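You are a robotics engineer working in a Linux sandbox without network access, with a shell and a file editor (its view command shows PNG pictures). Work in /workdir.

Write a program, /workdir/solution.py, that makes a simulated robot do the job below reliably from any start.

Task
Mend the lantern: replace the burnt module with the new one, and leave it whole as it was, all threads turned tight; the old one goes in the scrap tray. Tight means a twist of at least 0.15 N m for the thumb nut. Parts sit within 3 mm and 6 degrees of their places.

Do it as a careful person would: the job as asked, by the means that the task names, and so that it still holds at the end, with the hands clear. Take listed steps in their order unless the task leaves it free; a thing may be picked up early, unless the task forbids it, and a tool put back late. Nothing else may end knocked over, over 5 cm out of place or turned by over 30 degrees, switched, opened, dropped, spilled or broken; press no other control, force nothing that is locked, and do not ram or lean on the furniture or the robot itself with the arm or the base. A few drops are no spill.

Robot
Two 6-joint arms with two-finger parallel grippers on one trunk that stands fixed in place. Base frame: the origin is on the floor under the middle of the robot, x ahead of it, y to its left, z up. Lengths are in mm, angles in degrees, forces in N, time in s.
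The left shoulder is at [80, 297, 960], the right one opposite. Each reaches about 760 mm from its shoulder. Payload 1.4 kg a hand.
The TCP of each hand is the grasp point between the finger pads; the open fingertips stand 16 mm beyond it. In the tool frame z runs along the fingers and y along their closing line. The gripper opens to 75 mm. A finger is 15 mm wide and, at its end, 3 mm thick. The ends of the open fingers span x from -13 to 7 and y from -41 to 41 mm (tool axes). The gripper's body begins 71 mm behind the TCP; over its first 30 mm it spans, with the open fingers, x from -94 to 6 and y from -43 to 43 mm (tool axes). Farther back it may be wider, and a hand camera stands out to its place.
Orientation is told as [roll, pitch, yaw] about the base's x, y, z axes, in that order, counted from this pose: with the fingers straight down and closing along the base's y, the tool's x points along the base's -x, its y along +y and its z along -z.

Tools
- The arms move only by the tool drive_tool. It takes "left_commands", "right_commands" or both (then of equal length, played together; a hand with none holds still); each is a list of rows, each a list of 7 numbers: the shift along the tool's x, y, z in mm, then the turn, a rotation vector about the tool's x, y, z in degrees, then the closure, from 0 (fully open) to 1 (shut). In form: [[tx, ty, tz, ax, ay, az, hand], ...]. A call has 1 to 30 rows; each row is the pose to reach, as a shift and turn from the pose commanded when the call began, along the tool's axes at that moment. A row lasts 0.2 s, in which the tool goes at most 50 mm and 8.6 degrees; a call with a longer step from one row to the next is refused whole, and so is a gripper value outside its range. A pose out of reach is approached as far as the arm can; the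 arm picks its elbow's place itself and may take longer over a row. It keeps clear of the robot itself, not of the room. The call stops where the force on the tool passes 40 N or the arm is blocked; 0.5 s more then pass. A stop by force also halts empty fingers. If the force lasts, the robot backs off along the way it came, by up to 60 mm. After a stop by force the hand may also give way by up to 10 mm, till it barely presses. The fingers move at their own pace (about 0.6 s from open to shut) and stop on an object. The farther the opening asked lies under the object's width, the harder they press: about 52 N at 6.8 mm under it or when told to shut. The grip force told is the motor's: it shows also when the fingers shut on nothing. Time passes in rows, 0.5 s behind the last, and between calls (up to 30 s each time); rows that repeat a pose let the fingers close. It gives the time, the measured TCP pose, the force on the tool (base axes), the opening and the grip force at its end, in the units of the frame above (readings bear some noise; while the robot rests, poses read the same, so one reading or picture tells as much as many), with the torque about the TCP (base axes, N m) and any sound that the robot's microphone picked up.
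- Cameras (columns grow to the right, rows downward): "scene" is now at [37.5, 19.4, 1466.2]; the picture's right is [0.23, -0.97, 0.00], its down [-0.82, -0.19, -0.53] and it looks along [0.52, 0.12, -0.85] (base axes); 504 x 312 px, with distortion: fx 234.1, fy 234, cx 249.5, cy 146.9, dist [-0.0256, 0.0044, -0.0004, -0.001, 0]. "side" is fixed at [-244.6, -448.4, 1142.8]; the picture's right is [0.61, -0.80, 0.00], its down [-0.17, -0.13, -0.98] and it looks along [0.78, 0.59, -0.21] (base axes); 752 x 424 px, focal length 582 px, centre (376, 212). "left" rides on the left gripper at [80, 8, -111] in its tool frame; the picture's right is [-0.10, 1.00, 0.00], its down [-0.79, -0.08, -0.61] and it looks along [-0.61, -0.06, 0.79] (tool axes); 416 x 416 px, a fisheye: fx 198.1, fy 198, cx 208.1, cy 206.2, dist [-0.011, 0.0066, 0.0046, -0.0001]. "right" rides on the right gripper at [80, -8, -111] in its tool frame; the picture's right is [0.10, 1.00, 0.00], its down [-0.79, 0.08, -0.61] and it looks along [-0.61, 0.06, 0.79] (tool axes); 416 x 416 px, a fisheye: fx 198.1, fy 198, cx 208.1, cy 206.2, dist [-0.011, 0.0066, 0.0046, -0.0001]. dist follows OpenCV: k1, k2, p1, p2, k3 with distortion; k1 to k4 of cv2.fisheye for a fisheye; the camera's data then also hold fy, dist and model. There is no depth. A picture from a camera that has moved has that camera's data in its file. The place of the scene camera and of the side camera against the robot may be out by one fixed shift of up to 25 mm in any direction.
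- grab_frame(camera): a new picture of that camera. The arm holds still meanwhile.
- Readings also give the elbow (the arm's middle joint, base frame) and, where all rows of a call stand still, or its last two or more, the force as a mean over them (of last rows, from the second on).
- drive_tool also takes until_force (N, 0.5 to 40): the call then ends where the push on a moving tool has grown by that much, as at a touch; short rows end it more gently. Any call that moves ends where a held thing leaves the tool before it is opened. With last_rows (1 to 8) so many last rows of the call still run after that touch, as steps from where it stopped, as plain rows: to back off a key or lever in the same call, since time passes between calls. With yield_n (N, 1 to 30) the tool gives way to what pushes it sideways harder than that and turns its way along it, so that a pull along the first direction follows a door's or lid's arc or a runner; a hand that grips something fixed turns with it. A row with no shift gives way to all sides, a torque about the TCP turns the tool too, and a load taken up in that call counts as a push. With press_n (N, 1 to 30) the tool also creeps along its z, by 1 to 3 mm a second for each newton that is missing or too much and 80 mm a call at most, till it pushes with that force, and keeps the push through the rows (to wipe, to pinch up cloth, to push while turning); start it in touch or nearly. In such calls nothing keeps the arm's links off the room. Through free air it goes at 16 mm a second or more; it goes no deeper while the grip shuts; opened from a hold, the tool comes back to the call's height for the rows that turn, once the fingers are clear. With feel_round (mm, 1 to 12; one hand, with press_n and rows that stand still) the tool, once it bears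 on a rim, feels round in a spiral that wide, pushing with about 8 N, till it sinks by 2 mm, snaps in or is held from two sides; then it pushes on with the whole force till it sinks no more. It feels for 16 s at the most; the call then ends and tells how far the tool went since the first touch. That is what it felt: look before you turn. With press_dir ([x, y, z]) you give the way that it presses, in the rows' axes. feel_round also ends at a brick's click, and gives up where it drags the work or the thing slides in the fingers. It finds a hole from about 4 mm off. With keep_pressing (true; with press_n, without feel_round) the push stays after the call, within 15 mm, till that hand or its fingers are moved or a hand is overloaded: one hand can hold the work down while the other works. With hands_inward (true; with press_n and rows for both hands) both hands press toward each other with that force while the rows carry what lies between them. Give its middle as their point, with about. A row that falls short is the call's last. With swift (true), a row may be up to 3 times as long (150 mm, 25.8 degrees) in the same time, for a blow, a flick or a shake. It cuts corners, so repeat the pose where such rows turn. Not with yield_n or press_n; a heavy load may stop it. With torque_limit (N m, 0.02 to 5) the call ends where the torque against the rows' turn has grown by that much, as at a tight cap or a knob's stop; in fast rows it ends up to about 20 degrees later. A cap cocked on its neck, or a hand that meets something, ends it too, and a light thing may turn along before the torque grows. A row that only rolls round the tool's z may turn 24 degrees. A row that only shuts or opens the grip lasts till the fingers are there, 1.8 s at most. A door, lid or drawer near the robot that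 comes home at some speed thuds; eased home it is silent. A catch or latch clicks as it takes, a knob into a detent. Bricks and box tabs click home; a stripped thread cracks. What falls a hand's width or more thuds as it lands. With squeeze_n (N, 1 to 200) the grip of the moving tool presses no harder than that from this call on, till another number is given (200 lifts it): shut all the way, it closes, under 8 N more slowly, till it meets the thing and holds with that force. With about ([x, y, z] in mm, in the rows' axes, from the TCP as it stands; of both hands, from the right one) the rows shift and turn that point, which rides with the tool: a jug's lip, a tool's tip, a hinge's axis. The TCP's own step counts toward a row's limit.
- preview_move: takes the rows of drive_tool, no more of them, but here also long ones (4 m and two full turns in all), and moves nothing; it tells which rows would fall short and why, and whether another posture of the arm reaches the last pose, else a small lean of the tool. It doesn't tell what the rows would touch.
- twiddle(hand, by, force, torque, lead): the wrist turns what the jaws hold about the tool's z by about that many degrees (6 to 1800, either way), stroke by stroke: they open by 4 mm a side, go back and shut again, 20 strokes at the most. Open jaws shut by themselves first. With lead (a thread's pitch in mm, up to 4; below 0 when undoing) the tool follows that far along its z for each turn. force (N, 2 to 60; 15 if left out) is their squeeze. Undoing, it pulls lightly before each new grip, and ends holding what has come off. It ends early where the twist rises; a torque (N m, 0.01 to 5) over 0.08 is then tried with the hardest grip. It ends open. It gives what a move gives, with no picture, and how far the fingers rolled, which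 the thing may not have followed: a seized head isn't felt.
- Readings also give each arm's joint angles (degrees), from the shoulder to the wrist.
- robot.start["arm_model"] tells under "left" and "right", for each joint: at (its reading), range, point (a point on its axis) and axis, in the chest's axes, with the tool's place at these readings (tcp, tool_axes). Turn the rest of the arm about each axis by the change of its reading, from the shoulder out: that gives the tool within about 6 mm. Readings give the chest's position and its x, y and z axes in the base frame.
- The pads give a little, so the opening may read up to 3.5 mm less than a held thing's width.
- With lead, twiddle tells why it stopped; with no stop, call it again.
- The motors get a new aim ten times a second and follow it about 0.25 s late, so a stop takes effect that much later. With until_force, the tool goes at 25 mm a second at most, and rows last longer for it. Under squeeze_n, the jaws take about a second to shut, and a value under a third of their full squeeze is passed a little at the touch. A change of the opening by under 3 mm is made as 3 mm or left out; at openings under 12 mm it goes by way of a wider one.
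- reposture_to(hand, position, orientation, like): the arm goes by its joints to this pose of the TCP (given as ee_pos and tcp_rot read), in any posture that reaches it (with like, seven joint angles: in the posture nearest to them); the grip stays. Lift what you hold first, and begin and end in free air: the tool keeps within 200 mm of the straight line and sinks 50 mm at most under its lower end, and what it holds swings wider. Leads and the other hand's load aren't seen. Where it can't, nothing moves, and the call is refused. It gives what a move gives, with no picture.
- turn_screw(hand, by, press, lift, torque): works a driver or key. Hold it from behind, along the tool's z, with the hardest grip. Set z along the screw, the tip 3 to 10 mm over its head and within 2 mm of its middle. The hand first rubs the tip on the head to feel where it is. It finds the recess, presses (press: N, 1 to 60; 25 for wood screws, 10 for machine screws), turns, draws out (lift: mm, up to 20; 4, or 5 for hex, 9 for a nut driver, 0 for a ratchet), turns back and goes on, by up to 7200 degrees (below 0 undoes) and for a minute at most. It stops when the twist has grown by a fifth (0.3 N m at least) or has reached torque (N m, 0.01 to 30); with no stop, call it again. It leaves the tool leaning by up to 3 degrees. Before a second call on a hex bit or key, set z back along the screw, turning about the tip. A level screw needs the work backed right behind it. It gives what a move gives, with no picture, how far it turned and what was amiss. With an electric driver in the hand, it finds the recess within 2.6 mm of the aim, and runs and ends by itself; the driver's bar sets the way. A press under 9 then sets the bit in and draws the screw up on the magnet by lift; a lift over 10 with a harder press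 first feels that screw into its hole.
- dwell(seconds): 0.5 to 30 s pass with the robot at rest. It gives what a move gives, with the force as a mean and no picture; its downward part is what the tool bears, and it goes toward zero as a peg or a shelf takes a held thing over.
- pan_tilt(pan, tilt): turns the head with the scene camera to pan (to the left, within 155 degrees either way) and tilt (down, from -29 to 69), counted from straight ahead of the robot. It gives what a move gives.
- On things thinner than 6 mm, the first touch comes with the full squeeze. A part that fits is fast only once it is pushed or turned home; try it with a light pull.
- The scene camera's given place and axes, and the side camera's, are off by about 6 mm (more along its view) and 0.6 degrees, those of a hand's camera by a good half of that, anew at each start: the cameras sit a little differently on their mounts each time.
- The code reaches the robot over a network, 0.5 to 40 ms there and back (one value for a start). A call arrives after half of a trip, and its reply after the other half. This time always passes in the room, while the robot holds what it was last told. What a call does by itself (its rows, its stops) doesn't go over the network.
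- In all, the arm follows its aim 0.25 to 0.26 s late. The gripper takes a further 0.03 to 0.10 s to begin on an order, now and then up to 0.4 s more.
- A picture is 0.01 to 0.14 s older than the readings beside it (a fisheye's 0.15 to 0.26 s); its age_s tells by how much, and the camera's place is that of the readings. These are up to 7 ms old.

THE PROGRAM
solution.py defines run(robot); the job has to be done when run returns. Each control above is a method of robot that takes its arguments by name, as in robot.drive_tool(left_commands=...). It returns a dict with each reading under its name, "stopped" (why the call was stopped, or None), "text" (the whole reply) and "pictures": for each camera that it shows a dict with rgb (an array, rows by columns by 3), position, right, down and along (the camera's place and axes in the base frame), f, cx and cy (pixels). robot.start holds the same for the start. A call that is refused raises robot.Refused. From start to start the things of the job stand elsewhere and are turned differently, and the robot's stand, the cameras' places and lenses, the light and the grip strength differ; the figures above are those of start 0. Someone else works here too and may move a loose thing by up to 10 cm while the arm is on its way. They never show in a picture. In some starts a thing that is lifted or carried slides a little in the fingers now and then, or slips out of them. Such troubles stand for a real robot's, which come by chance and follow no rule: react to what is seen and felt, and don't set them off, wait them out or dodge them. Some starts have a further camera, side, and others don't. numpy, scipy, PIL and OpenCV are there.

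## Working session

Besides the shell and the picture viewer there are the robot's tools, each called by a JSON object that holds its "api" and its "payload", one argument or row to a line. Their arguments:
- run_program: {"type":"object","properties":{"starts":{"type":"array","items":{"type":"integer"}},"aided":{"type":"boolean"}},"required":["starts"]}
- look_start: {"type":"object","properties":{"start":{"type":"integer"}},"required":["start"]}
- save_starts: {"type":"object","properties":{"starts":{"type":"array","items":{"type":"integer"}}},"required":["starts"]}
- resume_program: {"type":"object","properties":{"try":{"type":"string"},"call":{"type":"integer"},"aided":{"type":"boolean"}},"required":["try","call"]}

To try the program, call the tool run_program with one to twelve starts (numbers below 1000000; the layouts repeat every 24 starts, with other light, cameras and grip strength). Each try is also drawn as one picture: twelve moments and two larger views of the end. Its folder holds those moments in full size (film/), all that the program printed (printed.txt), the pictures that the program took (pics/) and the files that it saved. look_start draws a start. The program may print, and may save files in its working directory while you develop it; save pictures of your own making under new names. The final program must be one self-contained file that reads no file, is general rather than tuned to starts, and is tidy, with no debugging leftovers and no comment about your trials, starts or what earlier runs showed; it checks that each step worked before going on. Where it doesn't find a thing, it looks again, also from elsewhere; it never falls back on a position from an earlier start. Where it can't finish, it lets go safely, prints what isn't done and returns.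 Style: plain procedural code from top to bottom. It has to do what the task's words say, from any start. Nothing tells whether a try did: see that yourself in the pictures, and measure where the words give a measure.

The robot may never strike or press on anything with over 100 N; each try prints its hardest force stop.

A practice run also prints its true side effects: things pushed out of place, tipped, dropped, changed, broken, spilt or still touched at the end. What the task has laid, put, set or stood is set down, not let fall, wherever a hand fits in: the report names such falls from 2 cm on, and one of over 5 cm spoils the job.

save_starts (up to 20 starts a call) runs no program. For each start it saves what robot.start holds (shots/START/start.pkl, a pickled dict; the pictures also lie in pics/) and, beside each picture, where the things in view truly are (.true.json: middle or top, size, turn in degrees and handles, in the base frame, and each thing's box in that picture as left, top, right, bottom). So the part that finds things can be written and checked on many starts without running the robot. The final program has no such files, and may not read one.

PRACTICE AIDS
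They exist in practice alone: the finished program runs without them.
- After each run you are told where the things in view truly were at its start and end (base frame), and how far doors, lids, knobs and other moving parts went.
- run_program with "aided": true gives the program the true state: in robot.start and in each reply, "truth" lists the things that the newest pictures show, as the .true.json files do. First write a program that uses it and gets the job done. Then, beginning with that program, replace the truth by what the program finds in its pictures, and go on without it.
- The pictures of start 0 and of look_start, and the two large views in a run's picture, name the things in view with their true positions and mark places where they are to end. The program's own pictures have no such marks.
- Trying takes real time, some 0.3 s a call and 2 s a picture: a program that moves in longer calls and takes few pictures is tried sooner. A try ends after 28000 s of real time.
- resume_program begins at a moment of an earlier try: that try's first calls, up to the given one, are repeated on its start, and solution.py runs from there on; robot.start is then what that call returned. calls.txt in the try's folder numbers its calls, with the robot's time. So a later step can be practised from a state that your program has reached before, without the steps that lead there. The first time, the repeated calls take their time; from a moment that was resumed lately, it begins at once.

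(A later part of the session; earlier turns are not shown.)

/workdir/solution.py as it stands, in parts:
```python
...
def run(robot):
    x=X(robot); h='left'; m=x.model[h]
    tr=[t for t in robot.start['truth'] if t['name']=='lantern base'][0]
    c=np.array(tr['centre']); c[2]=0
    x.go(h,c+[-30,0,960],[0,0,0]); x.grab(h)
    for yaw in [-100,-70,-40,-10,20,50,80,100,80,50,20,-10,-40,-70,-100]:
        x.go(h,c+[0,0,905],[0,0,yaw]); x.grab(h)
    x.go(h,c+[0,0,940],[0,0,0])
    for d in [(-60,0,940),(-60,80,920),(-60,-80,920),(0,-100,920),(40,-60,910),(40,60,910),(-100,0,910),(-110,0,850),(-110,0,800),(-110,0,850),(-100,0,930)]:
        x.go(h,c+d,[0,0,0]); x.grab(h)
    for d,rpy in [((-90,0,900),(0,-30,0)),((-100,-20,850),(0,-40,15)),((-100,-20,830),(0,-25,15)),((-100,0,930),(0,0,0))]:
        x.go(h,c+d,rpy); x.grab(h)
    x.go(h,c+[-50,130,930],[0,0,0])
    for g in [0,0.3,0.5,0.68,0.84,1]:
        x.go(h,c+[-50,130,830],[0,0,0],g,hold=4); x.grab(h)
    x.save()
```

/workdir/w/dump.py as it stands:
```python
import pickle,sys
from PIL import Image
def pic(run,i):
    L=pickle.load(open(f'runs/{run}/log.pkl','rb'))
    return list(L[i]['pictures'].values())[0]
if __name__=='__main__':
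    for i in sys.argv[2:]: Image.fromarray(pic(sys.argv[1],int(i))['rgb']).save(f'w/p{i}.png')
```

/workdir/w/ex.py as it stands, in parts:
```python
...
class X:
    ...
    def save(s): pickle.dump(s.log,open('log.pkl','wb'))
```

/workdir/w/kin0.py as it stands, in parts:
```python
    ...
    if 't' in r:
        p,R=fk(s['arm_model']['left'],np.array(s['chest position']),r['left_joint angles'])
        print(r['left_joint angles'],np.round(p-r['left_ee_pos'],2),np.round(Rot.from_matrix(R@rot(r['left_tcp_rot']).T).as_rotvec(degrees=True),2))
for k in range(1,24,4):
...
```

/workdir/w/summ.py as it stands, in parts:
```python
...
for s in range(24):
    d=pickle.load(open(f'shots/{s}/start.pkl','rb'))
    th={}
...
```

View /workdir/w/a.png

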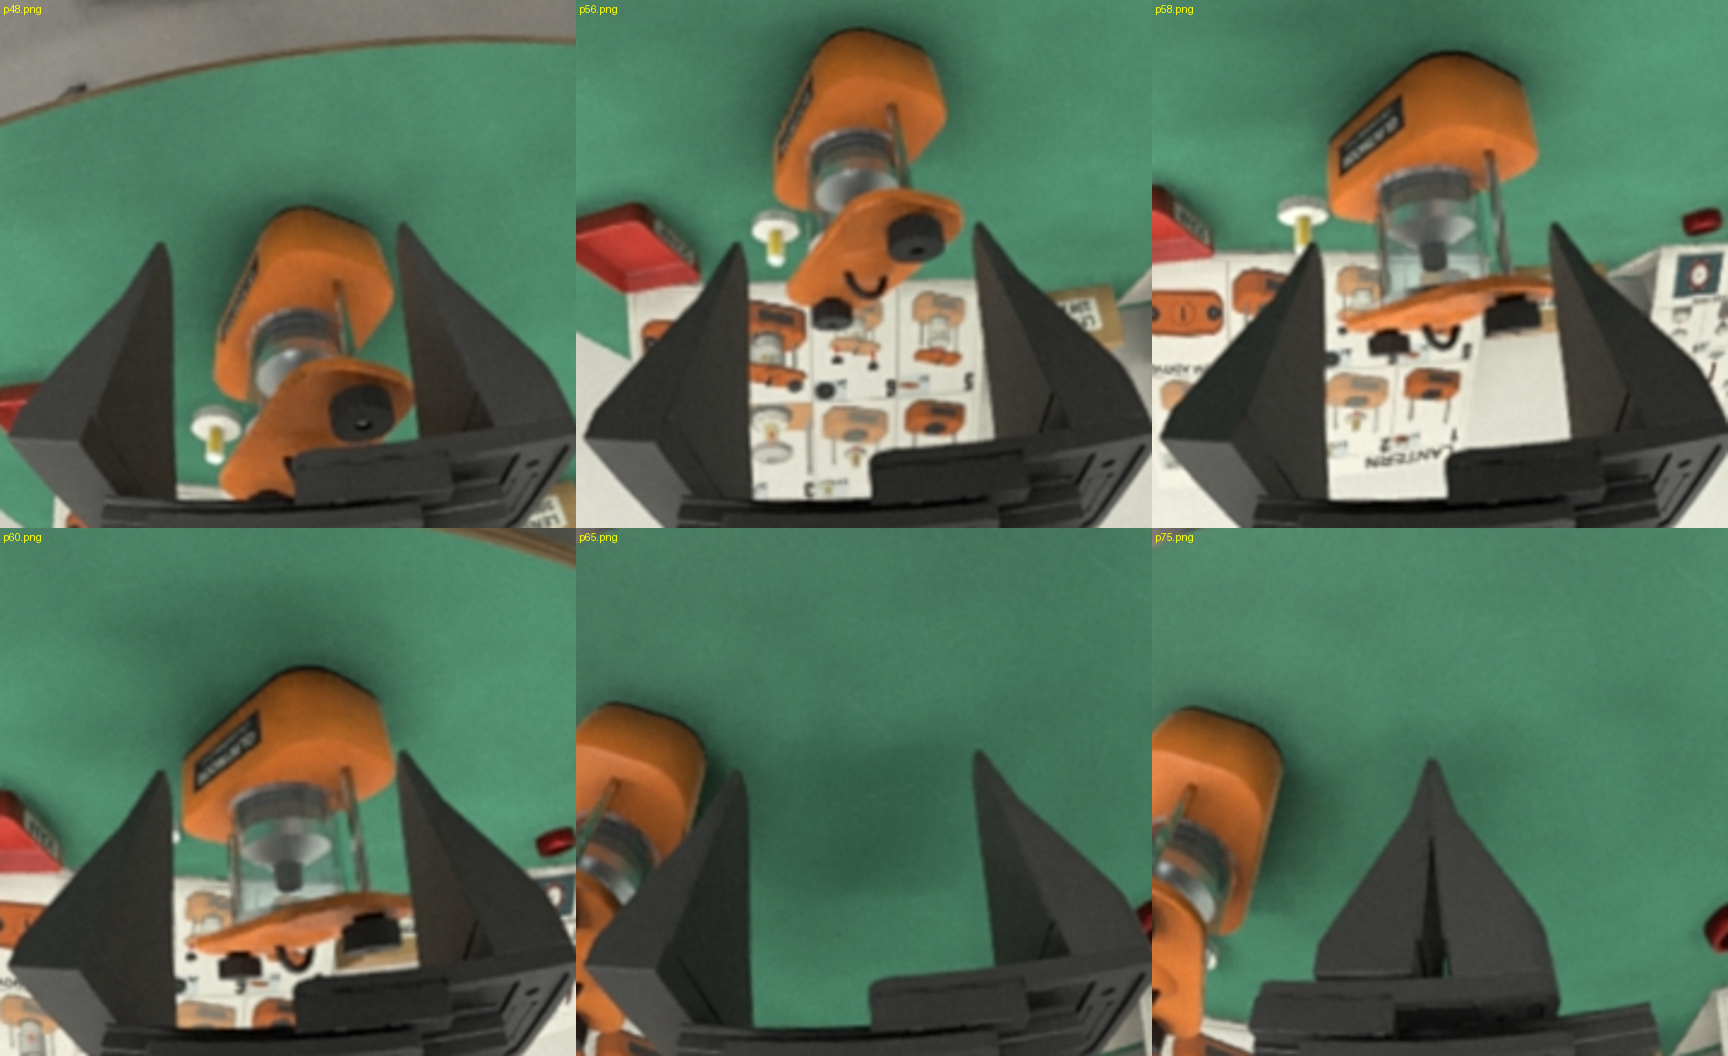

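```bash
cd /workdir; cat > w/vis0.py <<'E'
import numpy as np, cv2
from types import SimpleNamespace as NS
from scipy.spatial.transform import Rotation
def turn(v): return cv2.Rodrigues(np.radians(np.asarray(v,float)))[0]
def turn_of(R): return Rotation.from_matrix(R).as_rotvec(degrees=True)
def pose(p=(0,0,0),R=None):
    T=np.eye(4);T[:3,3]=p
    if R is not None:T[:3,:3]=R
    return T
def inv(T): return pose(-T[:3,:3].T@T[:3,3],T[:3,:3].T)
def put(T,P): return np.asarray(P,float)@T[:3,:3].T+T[:3,3]
def ramp(v,lo,hi): return np.clip((v-lo)/(hi-lo),0,1).astype(np.float32)
def picture(raw):
    rgb=cv2.GaussianBlur(raw['rgb'].astype(np.float32),(0,0),0.6)
    R=np.column_stack([raw['right'],raw['down'],raw['along']]);U,_,V=np.linalg.svd(R)
    pic=NS(rgb=rgb,raw=raw['rgb'],f=np.array([raw['f'],raw.get('fy',raw['f'])]),c=np.array([raw['cx'],raw['cy']]),dist=np.array(raw.get('dist',np.zeros(5))),fisheye=raw.get('model')=='fisheye',place=pose(raw['position'],U@V))
    r,g,b=np.moveaxis(rgb,2,0);tot=r+g+b+12
    pic.green=ramp((g-r)/tot,0.04,0.10)
    pic.orange=ramp((r-g)/tot,0.07,0.15)*ramp((g-b)/tot,0.03,0.08)*ramp(tot,90,130)
    level=np.median(g[pic.green>0.9])
    pic.dark=ramp(np.maximum(r,g)/level,0.85,0.65)*(1-pic.green)*(1-pic.orange)
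    return pic
def project(pic,P):
    x,y,z=P[...,0],P[...,1],P[...,2];k=pic.dist
    if pic.fisheye:
        r=np.hypot(x,y)+1e-9;a=np.arctan2(r,z);s=a*a
        w=a*(1+s*(k[0]+s*(k[1]+s*(k[2]+s*k[3]))))/r
        u,v=x*w,y*w
    else:
        x,y=x/z,y/z;s=x*x+y*y;w=1+s*(k[0]+s*(k[1]+s*k[4]))
        u=x*w+2*k[2]*x*y+k[3]*(s+2*x*x);v=y*w+k[2]*(s+2*y*y)+2*k[3]*x*y
    return np.stack([u,v],-1)*pic.f+pic.c
def rays(pic,uv):
    m=(np.asarray(uv,float)-pic.c)/pic.f;k=pic.dist
    d=np.linalg.norm(m,axis=-1,keepdims=True)+1e-9;a=d
    for _ in range(6):
        s=a*a;a=d/(1+s*(k[0]+s*(k[1]+s*(k[2]+s*k[3]))))
    return np.concatenate([m/d*np.sin(a),np.cos(a)],-1)
def solid(rings,at=(0,0)):
    a=np.radians(np.concatenate([np.linspace(0,90,10)+90*i for i in range(4)]))
    sx=np.repeat([1,-1,-1,1],10);sy=np.repeat([1,1,-1,-1],10)
    out=[]
    for z,A,B,r in rings:
        out.append(np.column_stack([at[0]+sx*(A-r)+r*np.cos(a),at[1]+sy*(B-r)+r*np.sin(a),np.full(40,z)]))
    return np.vstack(out)
def outline(pic,T,V,gap=2.5):
    P=put(T,V);m=P.mean(0);m/=np.linalg.norm(m)
    e=np.cross([0,1,0],m);e/=np.linalg.norm(e)
    flat=np.column_stack([P@e,P@np.cross(m,e)])/np.maximum(P@m,1)[:,None]
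    idx=cv2.convexHull((flat*1000).astype(np.float32),returnPoints=False)[:,0]
    idx=np.r_[idx,idx[0]]
    s=np.r_[0,np.cumsum(np.linalg.norm(np.diff(project(pic,P[idx]),axis=0),axis=1)+1e-6)]
    t=np.linspace(0,s[-1],max(int(s[-1]/gap),24),endpoint=False)
    X=np.column_stack([np.interp(t,s,V[idx,j]) for j in range(3)])
    uv=project(pic,put(T,X))
    d=np.roll(uv,-1,0)-np.roll(uv,1,0);n=np.column_stack([d[:,1],-d[:,0]])/np.linalg.norm(d,axis=1)[:,None]
    return X,uv,n,(np.interp(t,s,np.arange(len(idx))),idx)
def sample(img,xy): return cv2.remap(img,xy[...,0].astype(np.float32),xy[...,1].astype(np.float32),cv2.INTER_LINEAR,borderMode=cv2.BORDER_CONSTANT)
def edges(pic,uv,n,inside,outside,reach):
    s=np.arange(-reach-3,reach+3.01,0.5)
    xy=uv[:,None]+s[None,:,None]*n[:,None]
    col=sample(pic.rgb,xy);a=sample(inside,xy);b=sample(outside,xy)
    K=len(s)-12
    both=a[:,1:1+K]*b[:,11:11+K]
    slope=np.linalg.norm(col[:,8:8+K]-col[:,4:4+K],axis=2)
    score=both*slope/(1+(s[6:-6]/(reach+1))**2)
    k=score.argmax(1);i=np.arange(len(uv))
    win=col[i[:,None],k[:,None]+np.arange(13)]
    cin,cout=win[:,:3].mean(1),win[:,10:].mean(1);d=cin-cout
    share=np.einsum('ijk,ik->ij',win-cout[:,None],d)/((d*d).sum(1)[:,None]+1e-6)
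    off=s[6+k]+0.5*(share[:,3:10].sum(1)-3.5)
    w=both[i,k]*ramp(np.linalg.norm(d,axis=1),15,40)*(np.abs(off-s[6+k])<1.2)
    return uv+off[:,None]*n,w
def fill(pic,uv,grow=0):
    m=np.zeros(pic.rgb.shape[:2],np.uint8);q=[np.round(np.clip(uv,-2000,2000)*8).astype(np.int32)]
    cv2.fillPoly(m,q,1,shift=3)
    if grow: cv2.polylines(m,q,True,1,2*grow,shift=3)
    return m.astype(np.float32)
E
cat > w/cal1.py <<'E'
import sys;sys.path.insert(0,'w')
from vis0 import *
import pickle
from scipy.optimize import least_squares
np.set_printoptions(precision=2,suppress=True,linewidth=170)
S0=dict(ba=62,bb=36,br=24,bz0=4,bz1=44,ha=61,hb=29,hr=24,hz0=110,hz1=116,nr=12,nz0=119,nz1=131,ns=47)
def model(S):
    return [solid([(S['bz0'],S['ba'],S['bb'],S['br']),(S['bz1'],S['ba'],S['bb'],S['br'])]),
      solid([(S['hz0'],S['ha'],S['hb'],S['hr']),(S['hz1'],S['ha'],S['hb'],S['hr'])])]+[solid([(z,S['nr'],S['nr'],S['nr']) for z in (S['nz0'],S['nz1'])],(k*S['ns'],0)) for k in(-1,1)]
def measure(pic,T,M,reach):
    O=[outline(pic,T,V) for V in M];out=[]
    for i,(X,uv,n,ix) in enumerate(O):
        if i<2: q,w=edges(pic,uv,n,pic.orange,pic.green,reach)
        else: q,w=edges(pic,uv,n,pic.dark,np.maximum(pic.orange,pic.green),reach)
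        for j in range(4):
            if j!=i and (j>i or i<2) : 
                if i>=2 : continue
                w=w*(sample(fill(pic,O[j][1],2),uv[None])[0]<0.5)
        if i==0: w=w*np.where(X[:,2]<6,0.3,1)
        out.append((X,q,n,w,ix))
    return out
def step(T,x): return T@pose([0,0,100])@pose(x[:3],turn(x[3:]))@pose([0,0,-100])
def fit(pic,T,M,reaches=(14,8,5,3,2,2)):
    for reach in reaches:
        E=measure(pic,T,M,reach);X,q,n,w=[np.concatenate([e[k] for e in E]) for k in range(4)]
        x=np.zeros(6);f=lambda x:((project(pic,put(step(T,x),X))-q)*n).sum(1)
        for it in range(4):
            r=f(x);Jm=np.column_stack([(f(x+d*1e-2)-r)/1e-2 for d in np.eye(6)])
            ww=w/(1+(r/(reach/4 if it else reach))**2)
            x=x-np.linalg.solve(Jm.T@(Jm*ww[:,None])+np.eye(6)*reach*0.2,Jm.T@(ww*r))
        T=step(T,x)
    r=f(x);return T,np.sqrt((ww*r*r).sum()/ww.sum()),ww.sum()
def draw(pic,T,M,sc=3,box=(90,70,330,310)):
    im=cv2.resize(pic.raw,None,fx=sc,fy=sc,interpolation=cv2.INTER_CUBIC)
    for V in M:
        for p in outline(pic,T,V)[1]: cv2.circle(im,tuple(np.round(((p+.5)*sc-.5)*8).astype(int)),8,(0,255,255),-1,shift=3)
    return im[box[1]*sc:box[3]*sc,box[0]*sc:box[2]*sc]
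if __name__=='__main__':
    D=[]
    for run in ('005_start0','005_start18'):
        L=pickle.load(open(f'runs/{run}/log.pkl','rb'))
        for i,r in enumerate(L[:63]):
            if 'reading' not in r or i==50: continue
            tr=[t for t in r['truth'] if t['name']=='lantern base'][0]
            W=pose([*tr['centre'][:2],740],turn([0,0,tr['yaw']]))
            pic=picture(r['pictures']['left']);T0=inv(pic.place)@W
            T,e,c=fit(pic,T0,model(S0));D.append(NS(pic=pic,T=T,W=W,e=e,c=c,run=run,i=i,rd=r['reading']))
    S=dict(S0);names=[k for k in S if k not in('ns','nz1')]
    for outer in range(4):
        M=model(S);H=np.zeros((len(names),)*2);g=np.zeros(len(names))
        Md=[model({**S,k:S[k]+0.01}) for k in names]
        for d in D:
            d.T,d.e,d.c=fit(d.pic,d.T,M,(3,2))
            E=measure(d.pic,d.T,M,2);X,q,n,w=[np.concatenate([e[k] for e in E]) for k in range(4)]
            f=lambda T,X:((project(d.pic,put(T,X))-q)*n).sum(1)
            r=f(d.T,X);w=w/(1+(r/.5)**2)
            A=np.column_stack([(f(step(d.T,e*.01),X)-r)/.01 for e in np.eye(6)])
            B=np.column_stack([(f(d.T,np.vstack([np.column_stack([np.interp(e[4][0],np.arange(len(e[4][1])),V[e[4][1],j]) for j in range(3)]) for e,V in zip(E,Mk)]))-r)/.01 for Mk in Md])
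            sw=np.sqrt(w)[:,None];A=A*sw;B=B*sw;r=r*sw[:,0]
            B=B-A@np.linalg.lstsq(A,B,rcond=None)[0];H+=B.T@B;g+=B.T@r
        dx=-np.linalg.solve(H+np.eye(len(names))*.5,g)
        for k,v in zip(names,dx):S[k]+=v
        print({k:round(float(v),2) for k,v in S.items()},np.mean([d.e for d in D]))
    for d in D:
        C=d.W@inv(d.T);E=inv(d.pic.place)@C
        Tt=pose(d.rd['left_ee_pos'],Rotation.from_euler('xyz',d.rd['left_tcp_rot'],degrees=True).as_matrix()@np.diag([-1,1,-1]))
        Tr=C@inv(d.pic.place)@Tt
        d.Tt,d.Tr=Tt,Tr
        if d.run.endswith('t0') or d.i<32:print(d.i,'%.2f %3d'%(d.e,d.c),d.rd['left_ee_pos'],round(d.rd['left_tcp_rot'][2]),'dp',Tr[:3,3]-Tt[:3,3],'dr',turn_of(Tr[:3,:3]@Tt[:3,:3].T))
    pickle.dump([(d.run,d.i,d.rd['left_joint angles'],d.Tt,d.Tr) for d in D],open('w/cal1.pkl','wb'))
    ims=[draw(d.pic,d.T,model(S)) for d in (D[2],D[6],D[23],D[27])]
    cv2.imwrite('w/a.png',np.vstack([np.hstack(ims[:2]),np.hstack(ims[2:])])[...,::-1])
E
time python3 w/cal1.py
```

```text
{'ba': 62.01, 'bb': 36.14, 'br': 24.03, 'bz0': 5.44, 'bz1': 44.4, 'ha': 61.35, 'hb': 29.24, 'hr': 23.26, 'hz0': 111.45, 'hz1': 115.39, 'nr': 12.03, 'nz0': 120.47, 'nz1': 131.0, 'ns': 47.0} 0.269647476650611
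{'ba': 62.01, 'bb': 36.19, 'br': 24.04, 'bz0': 6.16, 'bz1': 44.48, 'ha': 61.5, 'hb': 29.32, 'hr': 23.1, 'hz0': 111.89, 'hz1': 115.2, 'nr': 12.05, 'nz0': 120.92, 'nz1': 131.0, 'ns': 47.0} 0.2002639430440044
{'ba': 62.03, 'bb': 36.21, 'br': 23.95, 'bz0': 6.39, 'bz1': 44.49, 'ha': 61.59, 'hb': 29.36, 'hr': 23.1, 'hz0': 112.04, 'hz1': 115.08, 'nr': 12.07, 'nz0': 121.08, 'nz1': 131.0, 'ns': 47.0} 0.19872923151290622
{'ba': 62.03, 'bb': 36.22, 'br': 23.92, 'bz0': 6.52, 'bz1': 44.51, 'ha': 61.63, 'hb': 29.37, 'hr': 23.11, 'hz0': 112.08, 'hz1': 115.05, 'nr': 12.07, 'nz0': 121.13, 'nz1': 131.0, 'ns': 47.0} 0.19695870105085314
1 0.13 128 [395.7, 234.3, 962.3] 0 dp [-5.99  4.59  5.28] dr [ 2.17  0.42 -1.7 ]
3 0.17 153 [429.1, 233.3, 901.9] -99 dp [5.04 3.08 3.27] dr [ 2.42 -0.76 -1.23]
5 0.20 149 [428.9, 230.8, 906.9] -70 dp [4.41 2.31 3.43] dr [ 2.46 -0.96 -3.43]
7 0.15 159 [429.0, 231.4, 907.3] -41 dp [1.96 2.55 2.56] dr [ 2.6  -0.52 -3.02]
9 0.14 158 [429.0, 231.0, 907.3] -10 dp [-1.1   1.67  2.17] dr [ 2.39 -0.08 -2.85]
11 0.21 150 [429.0, 230.6, 902.8] 19 dp [-1.6  -0.02  3.14] dr [ 1.56  0.06 -3.03]
13 0.18 145 [428.0, 231.3, 900.4] 50 dp [-4.5  -2.56  0.57] dr [ 1.55  0.5  -3.45]
15 0.18 148 [429.1, 231.4, 901.3] 79 dp [-3.99 -5.19  0.61] dr [ 1.2   0.45 -3.32]
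17 0.21 143 [428.7, 232.0, 901.2] 100 dp [-2.4  -5.95  0.75] dr [ 0.96  0.34 -3.79]
19 0.18 147 [427.8, 231.3, 906.2] 80 dp [-3.79 -5.44  1.3 ] dr [ 1.08  0.25 -1.19]
21 0.19 151 [429.0, 233.3, 907.2] 50 dp [-2.99 -1.15  1.16] dr [ 1.48  0.47 -0.97]
23 0.21 144 [430.1, 233.2, 907.2] 21 dp [-2.87  1.16  1.83] dr [ 1.56  0.39 -0.97]
25 0.14 162 [428.9, 233.0, 907.4] -10 dp [-1.39  3.46  2.23] dr [ 2.38 -0.07 -0.92]
27 0.14 158 [430.0, 233.2, 904.4] -40 dp [1.66 4.54 3.16] dr [ 2.52 -0.48 -0.97]
29 0.18 153 [427.4, 232.7, 900.3] -69 dp [3.93 3.6  3.16] dr [ 2.38 -1.03 -1.96]
31 0.18 152 [429.0, 233.4, 901.4] -99 dp [5.44 3.35 2.78] dr [ 2.26 -1.12 -1.46]
34 0.20 125 [369.9, 233.8, 937.1] 0 dp [-0.24  3.12  4.91] dr [ 1.95  0.19 -1.86]
36 0.15  93 [369.5, 311.2, 918.7] 0 dp [-3.38 -2.22  3.61] dr [ 2.37  0.54 -2.17]
38 0.15 111 [370.1, 153.6, 921.7] 0 dp [-0.29  2.31  1.65] dr [ 1.84 -0.64 -1.88]
40 0.13 126 [428.2, 130.2, 922.0] 0 dp [-3.24  1.61  1.79] dr [ 1.85 -0.69 -2.2 ]
42 0.17 161 [468.7, 170.3, 912.6] 0 dp [-3.06 -1.12  1.94] dr [ 1.86 -0.26 -2.07]
44 0.16 158 [468.4, 290.8, 904.7] 0 dp [-2.4  -2.69  2.1 ] dr [ 2.5   0.13 -2.11]
46 0.23 125 [329.9, 234.2, 909.5] 0 dp [-0.21  3.59  1.88] dr [ 2.11  0.18 -1.96]
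48 0.23  96 [321.1, 232.5, 854.8] 0 dp [-1.85  2.95  5.81] dr [ 2.27 -0.09 -1.55]
52 0.20  80 [316.3, 235.3, 846.4] 0 dp [-3.83  3.13 -1.59] dr [ 2.36  0.31 -1.63]
54 0.20 126 [327.3, 234.0, 924.1] 0 dp [-1.42  1.34 -2.33] dr [ 2.16 -0.15 -1.92]
56 0.25  97 [339.2, 231.4, 900.5] 0 dp [-3.81  3.42  1.57] dr [ 2.37  1.45 -0.2 ]
58 0.30  71 [329.9, 210.8, 853.2] 15 dp [-0.81  0.33  8.78] dr [1.88 2.82 0.44]
60 0.26  78 [328.5, 212.1, 830.3] 15 dp [-3.54 -0.75  4.07] dr [ 2.75 -0.48 -0.67]
62 0.21 122 [327.6, 232.2, 930.0] 0 dp [-0.83  0.3  -0.86] dr [ 2.25 -1.27 -1.58]
1 0.22 118 [356.6, 260.5, 961.8] 0 dp [-3.43  0.82  4.26] dr [-2.11  0.08  2.98]
3 0.19 155 [392.0, 259.3, 903.4] -99 dp [-3.51  1.13  1.  ] dr [-1.58 -0.5   3.9 ]
5 0.18 143 [390.5, 256.2, 906.6] -71 dp [-2.86 -2.09  0.54] dr [-1.56 -0.42  2.36]
7 0.16 157 [390.7, 257.7, 906.1] -41 dp [-1.6  -3.19  0.65] dr [-1.47 -0.37  2.15]
9 0.21 153 [389.4, 257.7, 906.5] -11 dp [-0.04 -2.85  1.56] dr [-2.11 -0.23  2.26]
11 0.18 150 [391.2, 256.4, 904.8] 19 dp [ 1.62 -2.88  2.55] dr [-2.23 -0.56  1.9 ]
13 0.18 153 [391.5, 256.8, 901.8] 49 dp [ 2.44 -2.42  3.07] dr [-2.17 -0.6   1.15]
15 0.21 140 [391.1, 255.7, 902.8] 79 dp [ 3.07 -0.53  3.54] dr [-2.31 -0.78  1.15]
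17 0.17 158 [391.8, 256.4, 903.0] 100 dp [1.98 0.57 4.27] dr [-2.23 -1.36  1.44]
19 0.20 144 [388.7, 256.8, 904.6] 80 dp [ 2.24 -0.5   5.16] dr [-2.3  -0.94  3.9 ]
21 0.21 146 [389.7, 260.2, 905.9] 51 dp [2.67 0.19 3.46] dr [-2.29 -0.89  3.55]
23 0.19 149 [390.3, 260.0, 905.7] 21 dp [1.43 0.02 2.08] dr [-2.22 -0.5   3.01]
25 0.20 150 [390.1, 259.1, 905.8] -9 dp [ 0.1  -0.67  1.24] dr [-2.2  -0.31  3.98]
27 0.16 165 [391.1, 258.5, 902.3] -39 dp [-1.08 -0.42  0.55] dr [-1.64 -0.29  3.91]
29 0.18 146 [391.8, 260.5, 902.3] -69 dp [-2.66 -0.19  0.35] dr [-1.38 -0.29  3.48]
31 0.19 157 [391.6, 259.8, 902.9] -99 dp [-3.92  1.57  0.13] dr [-1.48 -0.34  3.99]
real	0m6.343s
user	0m5.839s
sys	0m0.471s
```

View /workdir/w/a.png

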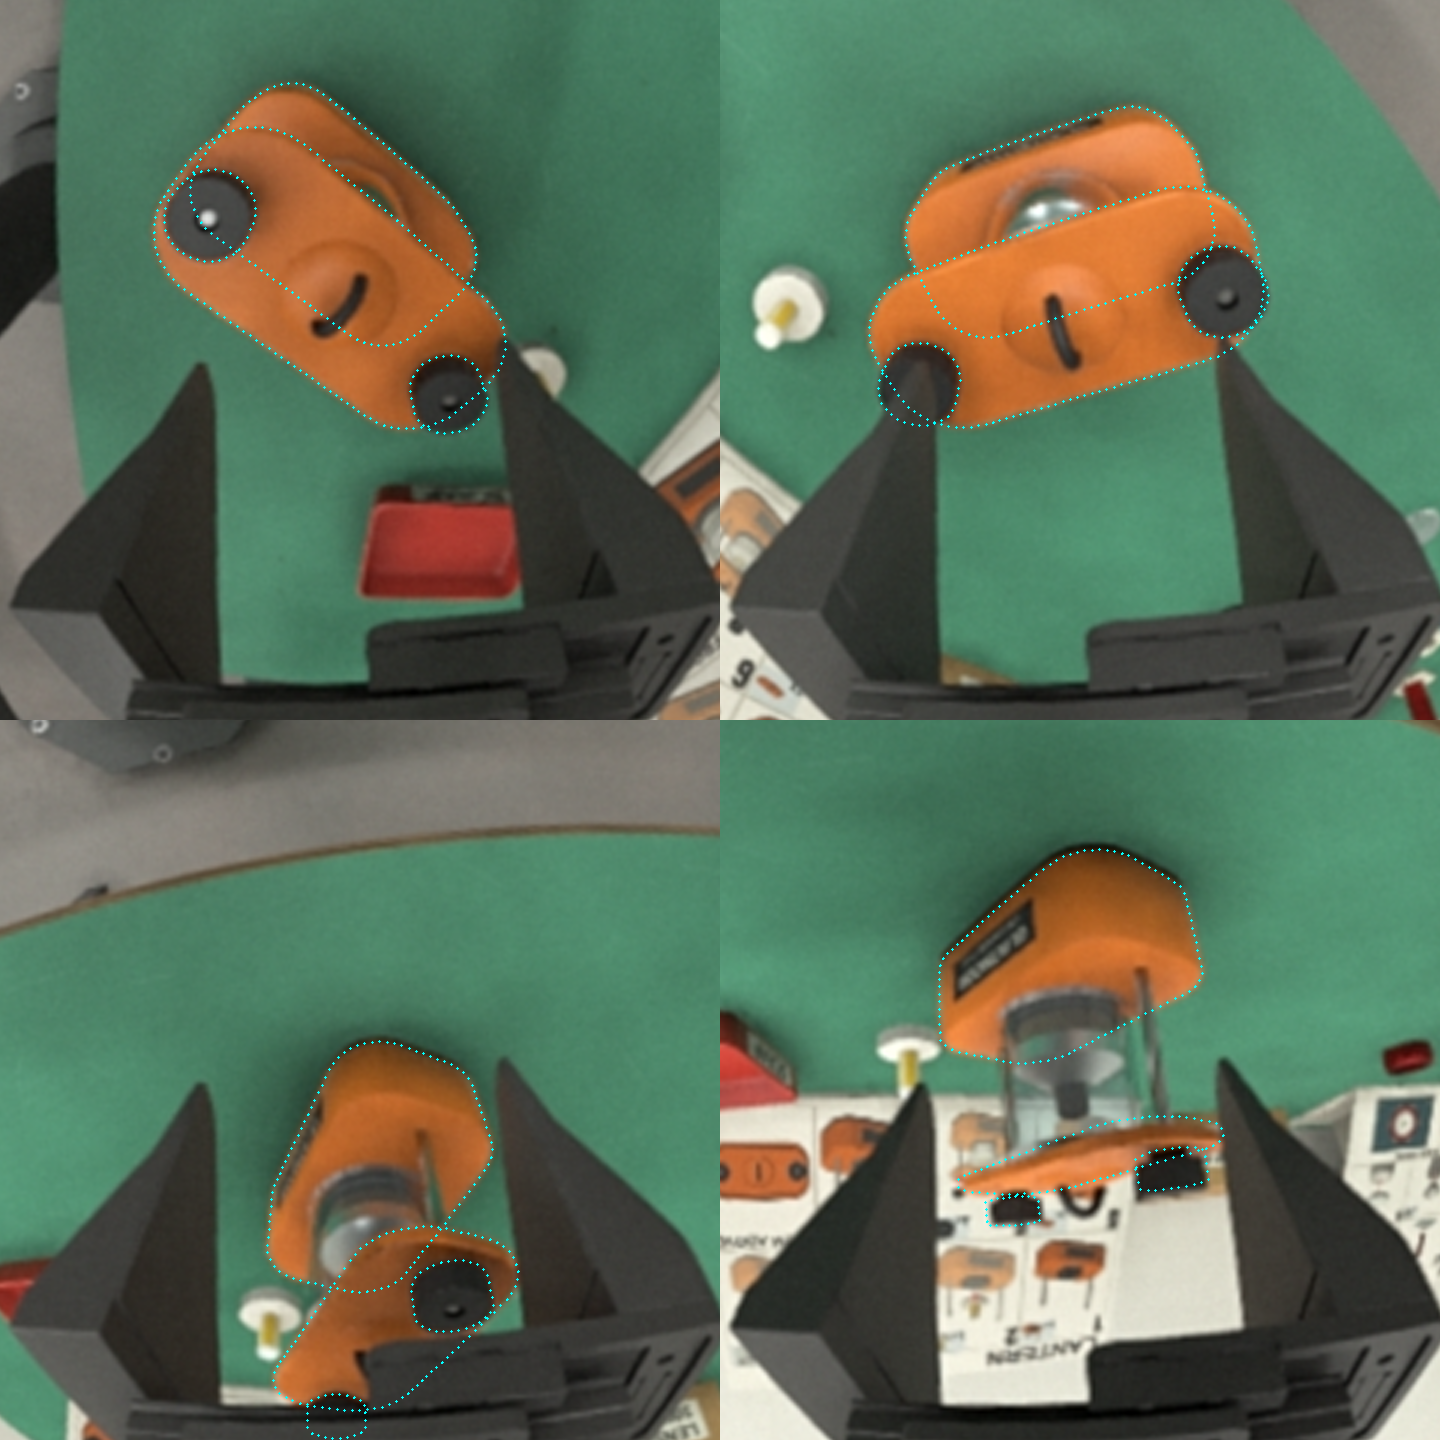

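```bash
cd /workdir; cat > w/cal2.py <<'E'
import sys;sys.path.insert(0,'w')
from vis0 import *
import pickle
np.set_printoptions(precision=1,suppress=True,linewidth=170)
R0=np.diag([-1.,1,-1])
def tool(r,h): return pose(r[h+'_ee_pos'],Rotation.from_euler('xyz',r[h+'_tcp_rot'],degrees=True).as_matrix()@R0)
if __name__=='__main__':
  L=pickle.load(open('runs/005_start18/log.pkl','rb'))
  for i in (65,69):
    r=L[i];pic=picture(r['pictures']['left']);M=inv(tool(r['reading'],'left'))@pic.place;o=r['reading']['left_opening']/2
    print(M[:3,3],o)
    m=cv2.resize(pic.green,None,fx=4,fy=4,interpolation=cv2.INTER_LINEAR)<0.5
    for v in list(range(180,200,2))+list(range(200,275,6)):
        row=m[v*4+2];xs=np.nonzero(np.diff(row.astype(int)))[0]/4-.25;xs=xs[(xs>88)&(xs<335)]
        out=[]
        for k,u in enumerate(xs[-4:]):
            d=M[:3,:3]@rays(pic,[u,v+.125])
            if len(xs)>=4 and k in(1,2): P=M[:3,3]+d*((o*(-1 if k==1 else 1)-M[1,3])/d[1])
            else: P=M[:3,3]+d*((6-M[0,3])/d[0])
            P[1]=abs(P[1])-o;out.append(P)
        print(v,*out)
E
python3 w/cal2.py; python3 -c "
import sys;sys.path.insert(0,'w')
from dump import *
Image.fromarray(pic('005_start18',69)['rgb']).crop((140,170,290,290)).resize((1200,960),Image.BICUBIC).point(lambda v:min(255,v*2)).save('w/a.png')"
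```

```text
[  80.4    9.1 -111.3] 37.45
180 [ 6.   1.8 11.4] [ 188.2    0.  -288.6] [ 44.9   0.  -54.2] [ 6.  60.1  6. ]
182 [6.  1.  8.6] [ 186.1    0.  -281. ] [ 43.9   0.  -54.1] [ 6.  57.7  3.2]
184 [6.  0.4 5.9] [ 184.1    0.  -273.9] [ 43.1   0.  -54.1] [ 6.  55.5  0.5]
186 [ 6.  -0.1  3.3] [ 182.3    0.  -267.3] [ 42.5   0.  -54.4] [ 6.  52.9 -2.1]
188 [ 6.  -0.7  0.8] [ 181.     0.  -261.8] [ 42.3   0.  -55.5] [ 6.  50.4 -4.6]
190 [ 6.  -1.4 -1.6] [ 179.3    0.  -255.9] [ 42.2   0.  -56.6] [ 6.  47.3 -6.9]
192 [ 6.  -1.7 -4. ] [ 177.7    0.  -250.3] [ 42.2   0.  -57.9] [ 6.  44.2 -9.1]
194 [ 6.  -2.  -6.3] [ 176.2    0.  -245. ] [ 42.5   0.  -59.6] [  6.   40.6 -11.2]
196 [ 6.  -2.3 -8.6] [ 175.2    0.  -240.6] [ 44.2   0.  -63.2] [  6.   35.3 -13. ]
198 [ 6.  -6.5 -1.7] [  6.   -2.6 -10.8] [  6.    8.8 -12.2]
200 [ 6.  -7.2 -4.1] [  6.   -2.9 -12.9] [  6.    9.5 -14.4]
206 [  6.   -8.5 -11. ] [  6.   -3.7 -18.9] [  6.   12.2 -21. ]
212 [  6.   27.9 -13.2] [-13.3   0.    7.1] [-8.   0.  -8.3] [  6.   15.1 -27.1]
218 [  6.   27.1 -19.7] [-16.2   0.    3.2] [-10.5   0.  -11.7] [  6.   17.5 -32.9]
224 [  6.   22.4 -26. ] [-19.    0.   -0.7] [-12.3   0.  -15.8] [  6.   19.8 -38.3]
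230 [  6.   13.9 -31.9] [-21.7   0.   -4.6] [-14.6   0.  -19.3] [  6.   22.  -43.4]
236 [  6.  -13.5 -38.3] [  6.   -6.5 -43.6] [  6.   23.6 -48.3]
242 [  6.  -14.1 -42.8] [  6.   -7.  -47.7] [  6.   24.8 -52.8]
248 [  6.  -14.9 -47. ] [  6.   -7.4 -51.6] [  6.   24.6 -57. ]
254 [  6.  -15.7 -51. ] [  6.   -7.8 -55.3] [  6.   24.7 -61. ]
260 [  6.  -16.3 -54.8] [  6.   -8.1 -58.8] [  6.   24.6 -64.8]
266 [  6.  -16.9 -58.4] [  6.   -8.6 -62.2]
272 [  6.  -17.5 -61.9] [  6.  -22.6 -63.7]
[  80.4    9.  -111.3] 19.0
180 [ 6.  22.4 25.1] [ 6.  49.5  8.2] [ 6.  78.7  5.9]
182 [ 6.   2.1 10.9] [ 228.8   -0.  -354.4] [ 67.6   0.  -91.2] [ 6.  76.5  3.1]
184 [6.  1.4 8.2] [ 223.3    0.  -340. ] [ 67.3   0.  -91.3] [ 6.  74.3  0.4]
186 [6.  1.3 5.5] [ 218.3    0.  -326.9] [ 67.1   0.  -91.4] [ 6.  71.6 -2.2]
188 [6. 1. 3.] [ 212.4    0.  -312.9] [ 67.    0.  -91.7] [ 6.  68.9 -4.6]
190 [6.  0.9 0.5] [ 208.4    0.  -302.3] [ 66.9   0.  -92. ] [ 6.  66.3 -7. ]
192 [ 6.   0.6 -1.9] [ 204.7    0.  -292.6] [ 66.9   0.  -92.4] [ 6.  63.3 -9.2]
194 [ 6.   0.4 -4.3] [ 201.3    0.  -283.7] [ 67.   0. -93.] [  6.   59.5 -11.3]
196 [ 6.   0.3 -6.6] [ 198.2    0.  -275.5] [ 67.4   0.  -94.1] [  6.   54.6 -13.1]
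198 [ 6.   4.1 -2.9] [-6.1  0.  13.4] [  7.5   0.  -10.9] [ 6.   8.  -9.8]
200 [ 6.   4.6 -5.1] [-6.9  0.  11.9] [  7.    0.  -12.3] [  6.    8.6 -12.1]
206 [  6.    5.8 -11.5] [-10.1   0.    8.4] [  6.4   0.  -17.6] [  6.   11.1 -18.5]
212 [  6.   -0.  -22.8] [ 168.4    0.  -213.9] [ 58.9   0.  -86.7] [  6.   31.2 -26.9]
218 [  6.   10.5 -22.9] [-16.1   0.    1.2] [  4.6   0.  -26.5] [  6.   33.9 -32.6]
224 [  6.   12.6 -28.1] [-19.1   0.   -2.3] [  3.3   0.  -30.2] [  6.   33.9 -37.7]
230 [  6.   -0.4 -37.7] [ 146.3    0.  -173.9] [ 59.5   0.  -91.6] [  6.   32.9 -42.3]
236 [  6.   16.3 -37.7] [-22.6  -0.  -11.5] [  2.2   0.  -38.5] [  6.   30.1 -46.3]
242 [  6.   18.1 -42.2] [-25.3   0.  -15.1] [  1.2   0.  -42. ] [  6.   25.1 -49.8]
248 [  6.   20.  -46.6] [-27.2   0.  -19.2] [  1.4   0.  -46.4] [  6.   24.7 -53.7]
254 [  6.   21.6 -50.8] [-29.    0.  -23.4] [ -0.3   0.  -49. ] [  6.   25.  -57.6]
260 [  6.   23.2 -54.8] [-30.8   0.  -27.5] [ -1.    0.  -52.4] [  6.   24.9 -61.2]
266 [  6.   -9.5 -58.7] [ 310.3    0.  -267.3] [ 59.3   0.  -98.1] [  6.   29.9 -65.7]
272 [  6.   25.7 -62.6] [ 40.2   0.  -84.9] [ 121.5    0.  -138.5] [  6.   -3.9 -63.8]
```

View /workdir/w/a.png

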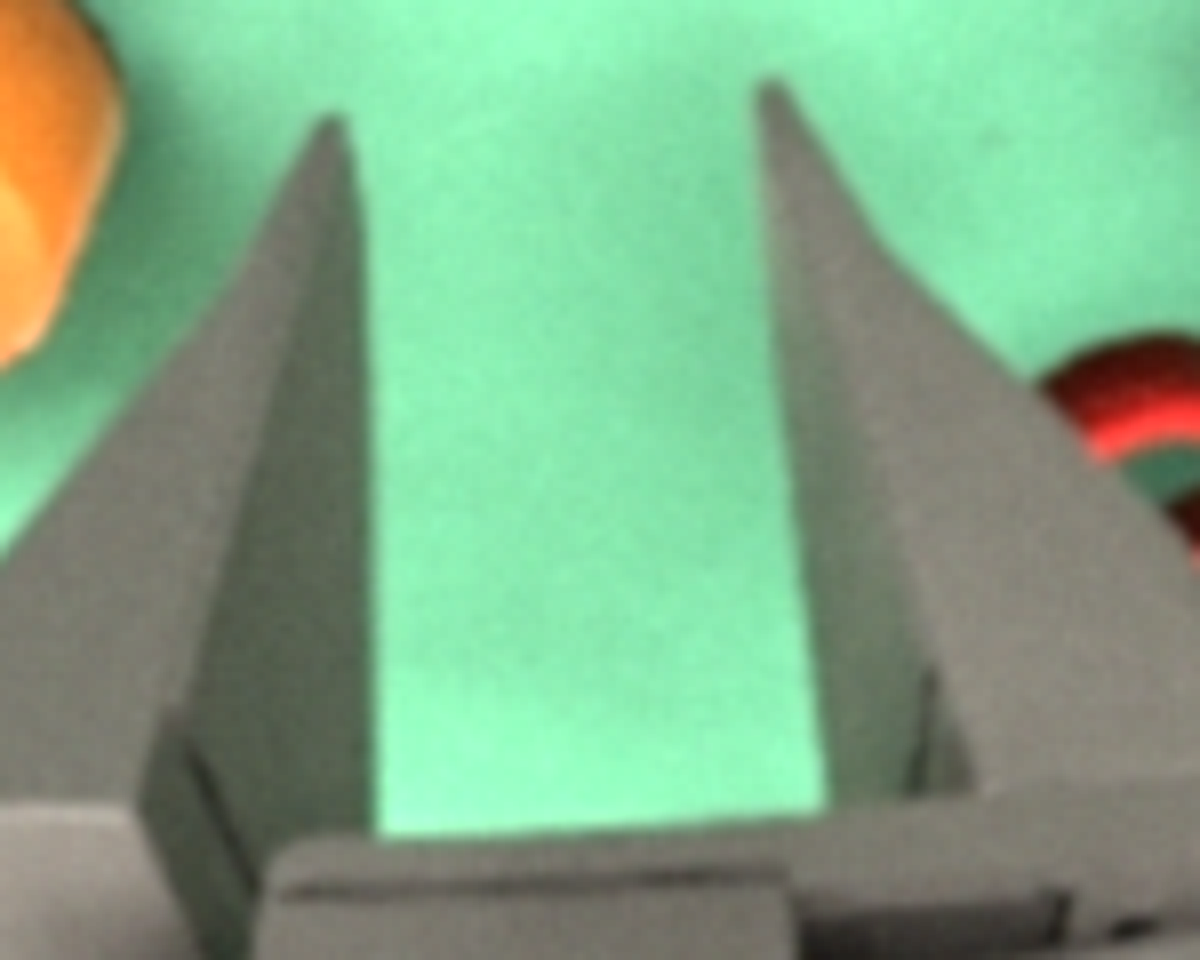

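```bash
cd /workdir; cat > w/cal3.py <<'E'
import sys;sys.path.insert(0,'w')
from vis0 import *
from cal2 import tool
import pickle
np.set_printoptions(precision=2,suppress=True,linewidth=170)
F0=np.array([(-30,0.8,-22),(-18,0.4,-4),(-8,0,9),(-2,0,15),(1,0.5,16),(1,2.5,16),(6,8,-8),(6,21,-37),(6,24.5,-50)],float)
NSEG=[10,8,4,2,2,10,14,5]
def pts(F,o):
    X=np.vstack([F[i]+np.outer((np.arange(k)+.5)/k,F[i+1]-F[i]) for i,k in enumerate(NSEG)]);D=np.repeat(np.diff(F,axis=0),NSEG,0)
    m=np.array([1,-1,1]);X=X+[0,o/2,0]
    return np.vstack([X,X*m]),np.vstack([D,-D*m])
def mstep(M,x): return pose(M[:3,3]+x[:3],turn(x[3:])@M[:3,:3])
def meas(d,F,reach):
    X,D=pts(F,d.o);Ti=inv(mstep(d.M0,d.x));uv=project(d.pic,put(Ti,X));t=project(d.pic,put(Ti,X+D*.01))-uv
    n=np.column_stack([t[:,1],-t[:,0]]);n/=np.linalg.norm(n,axis=1)[:,None]
    q,w=edges(d.pic,uv,n,d.pic.dark,d.pic.green,reach);return q,n,w
def res(d,F,x,q,n): return ((project(d.pic,put(inv(mstep(d.M0,x)),pts(F,d.o)[0]))-q)*n).sum(1)
PR=np.diag([1/3.]*3+[1/.35]*3)**2*0.25
def fit(d,F,reaches):
    for reach in reaches:
        q,n,w=meas(d,F,reach)
        for it in range(3):
            r=res(d,F,d.x,q,n);A=np.column_stack([(res(d,F,d.x+e*.01,q,n)-r)/.01 for e in np.eye(6)])
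            ww=w/(1+(r/(reach/4 if it else reach))**2)
            d.x=d.x-np.linalg.solve(A.T@(A*ww[:,None])+PR,A.T@(ww*r)+PR@d.x)
    r=res(d,F,d.x,q,n);d.e=np.sqrt((ww*r*r).sum()/ww.sum());d.c=ww.sum()
    return q,n,ww,r,A
D=[]
def add(r,raw,h,tag):
    pic=picture(raw);M=inv(tool(r,h))@pic.place;g=M[:3,3].copy();M[:3,3]=[80,8 if h=='left' else -8,-111.3]
    D.append(NS(pic=pic,M0=M,x=np.zeros(6),o=r[h+'_opening'],tag=tag,given=g-M[:3,3]))
for s in range(24):
    r=pickle.load(open(f'shots/{s}/start.pkl','rb'))
    for h in('left','right'): add(r,r['pictures'][h],h,f'{s}{h[0]}')
for run in ('005_start0','005_start18'):
    L=pickle.load(open(f'runs/{run}/log.pkl','rb'))
    for i in (65,67,69,71): add(L[i]['reading'],L[i]['pictures']['left'],'left',run[4:]+str(i))
F=F0.copy()
for outer in range(8):
    H=np.zeros((F.size,)*2);g=np.zeros(F.size)
    for d in D:
        q,n,w,r,A=fit(d,F,(10,6,4,3) if outer<2 else (3,2))
        if d.c<35: continue
        B=np.column_stack([(res(d,F+e.reshape(F.shape)*.01,d.x,q,n)-r)/.01 for e in np.eye(F.size)])
        Haa=A.T@(A*w[:,None])+PR;Hab=A.T@(B*w[:,None]);ga=A.T@(w*r)+PR@d.x
        H+=B.T@(B*w[:,None])-Hab.T@np.linalg.solve(Haa,Hab);g+=B.T@(w*r)-Hab.T@np.linalg.solve(Haa,ga)
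    P=np.eye(F.size)*0.05
    for k in (2,3): P[3*k+1,3*k+1]=5
    for k in (4,5): P[3*k+2,3*k+2]=5
    F=F-np.linalg.solve(H+P+np.eye(F.size)*.1,g+P@(F-F0).ravel()).reshape(F.shape)
print(F)
for d in D: fit(d,F,(3,2))
for d in D[:14]+D[36:38]+D[48:]: print(d.tag,'%.2f %3d'%(d.e,d.c),d.x,d.given)
X=np.array([d.x for d in D[:48] if d.c>35]);G=np.array([d.given for d in D[:48] if d.c>35]);print(len(X),X.mean(0),X.std(0),[np.corrcoef(X[:,k],G[:,k])[0,1] for k in range(3)])
E
time python3 w/cal3.py
```

```text
[[-34.76   1.18 -17.85]
 [-18.6    0.06   0.47]
 [ -9.08   0.09  11.44]
 [ -4.66   0.01  15.39]
 [  4.54   0.24  15.99]
 [  5.47   2.68  15.91]
 [  5.42   7.64 -11.25]
 [  5.23  19.4  -38.7 ]
 [  5.75  23.56 -50.32]]
0l 0.09  92 [ 3.59  0.62 -0.61 -0.23  0.22 -0.06] [ 1.34 -0.18  0.06]
0r 0.12  47 [ 0.47 -5.31  4.49  0.34 -0.01 -0.09] [ 1.17  0.34 -0.11]
1l 0.08  93 [ 0.44  3.57 -2.   -0.06  0.03 -0.19] [-0.87 -0.71 -0.17]
1r 0.22  39 [-1.62  5.   -0.53 -0.63  0.15  0.13] [ 0.2  -0.27 -0.38]
2l 0.09  91 [-1.93  3.88 -0.19  0.09 -0.23 -0.04] [ 1.22 -1.37 -0.29]
2r 0.11  52 [ 0.88 -0.77  1.92  0.22 -0.08 -0.14] [ 1.13 -0.24 -0.23]
3l 0.10  88 [-1.63 -1.22 -1.86 -0.03 -0.15 -0.03] [ 0.12  0.98 -0.07]
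3r 0.12  23 [-0.78 -4.43  1.94  0.23 -0.1   0.05] [ 0.12  0.37 -0.31]
4l 0.08  84 [ 2.87  2.43 -1.76 -0.18  0.19  0.07] [ 1.75 -0.49  0.02]
4r 0.12  56 [-2.81 -3.22 -1.71 -0.42 -0.21  0.38] [ 1.27  0.25 -0.17]
5l 0.12  73 [ 0.36  0.67 -4.05 -0.18 -0.1   0.03] [ 1.35 -1.    0.1 ]
5r 0.09  69 [ 8.44  0.64 -3.12 -0.41  0.17  0.12] [ 0.55 -0.26 -0.01]
6l 0.11  66 [-3.    3.48 -0.2  -0.09  0.12  0.02] [-0.92 -0.66 -0.28]
6r 0.08  64 [ 0.82  3.81  2.38 -0.08  0.02 -0.22] [-0.23 -0.17 -0.15]
18l 0.11  71 [-0.42 -0.4   0.08  0.03  0.24  0.03] [0.33 1.   0.05]
18r 0.09  51 [ 0.22  4.22  0.05  0.12 -0.18 -0.26] [0.22 0.12 0.03]
start065 0.12  67 [ 3.22  1.13 -0.73 -0.05  0.36 -0.1 ] [ 1.68  0.39 -0.02]
start067 0.12  69 [ 3.16  0.77 -0.44 -0.16  0.31 -0.1 ] [ 1.61  0.4  -0.02]
start069 0.13  73 [ 3.49  0.18 -0.03 -0.34  0.25 -0.22] [1.69 0.34 0.12]
start071 0.14  78 [ 3.29  0.05  0.66 -0.34  0.13 -0.26] [1.69 0.44 0.12]
start1865 0.12  74 [-0.21 -0.69  0.23  0.01  0.12 -0.08] [ 0.42  1.11 -0.03]
start1867 0.12  73 [-0.27 -0.53  0.11  0.09  0.14 -0.08] [ 0.42  1.01 -0.07]
start1869 0.12  77 [-0.64 -0.67  1.02  0.07  0.19 -0.16] [ 0.42  1.01 -0.03]
start1871 0.12  82 [-1.11 -0.49  1.69  0.12  0.21 -0.05] [ 0.52  1.01 -0.03]
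44 [-0.11  0.27  0.09 -0.07 -0.04 -0.  ] [2.96 2.16 3.12 0.19 0.16 0.14] [np.float64(0.27065949994512917), np.float64(-0.18419681978597754), np.float64(-0.15890561984968724)]
real	0m6.537s
user	0m6.245s
sys	0m0.351s
```

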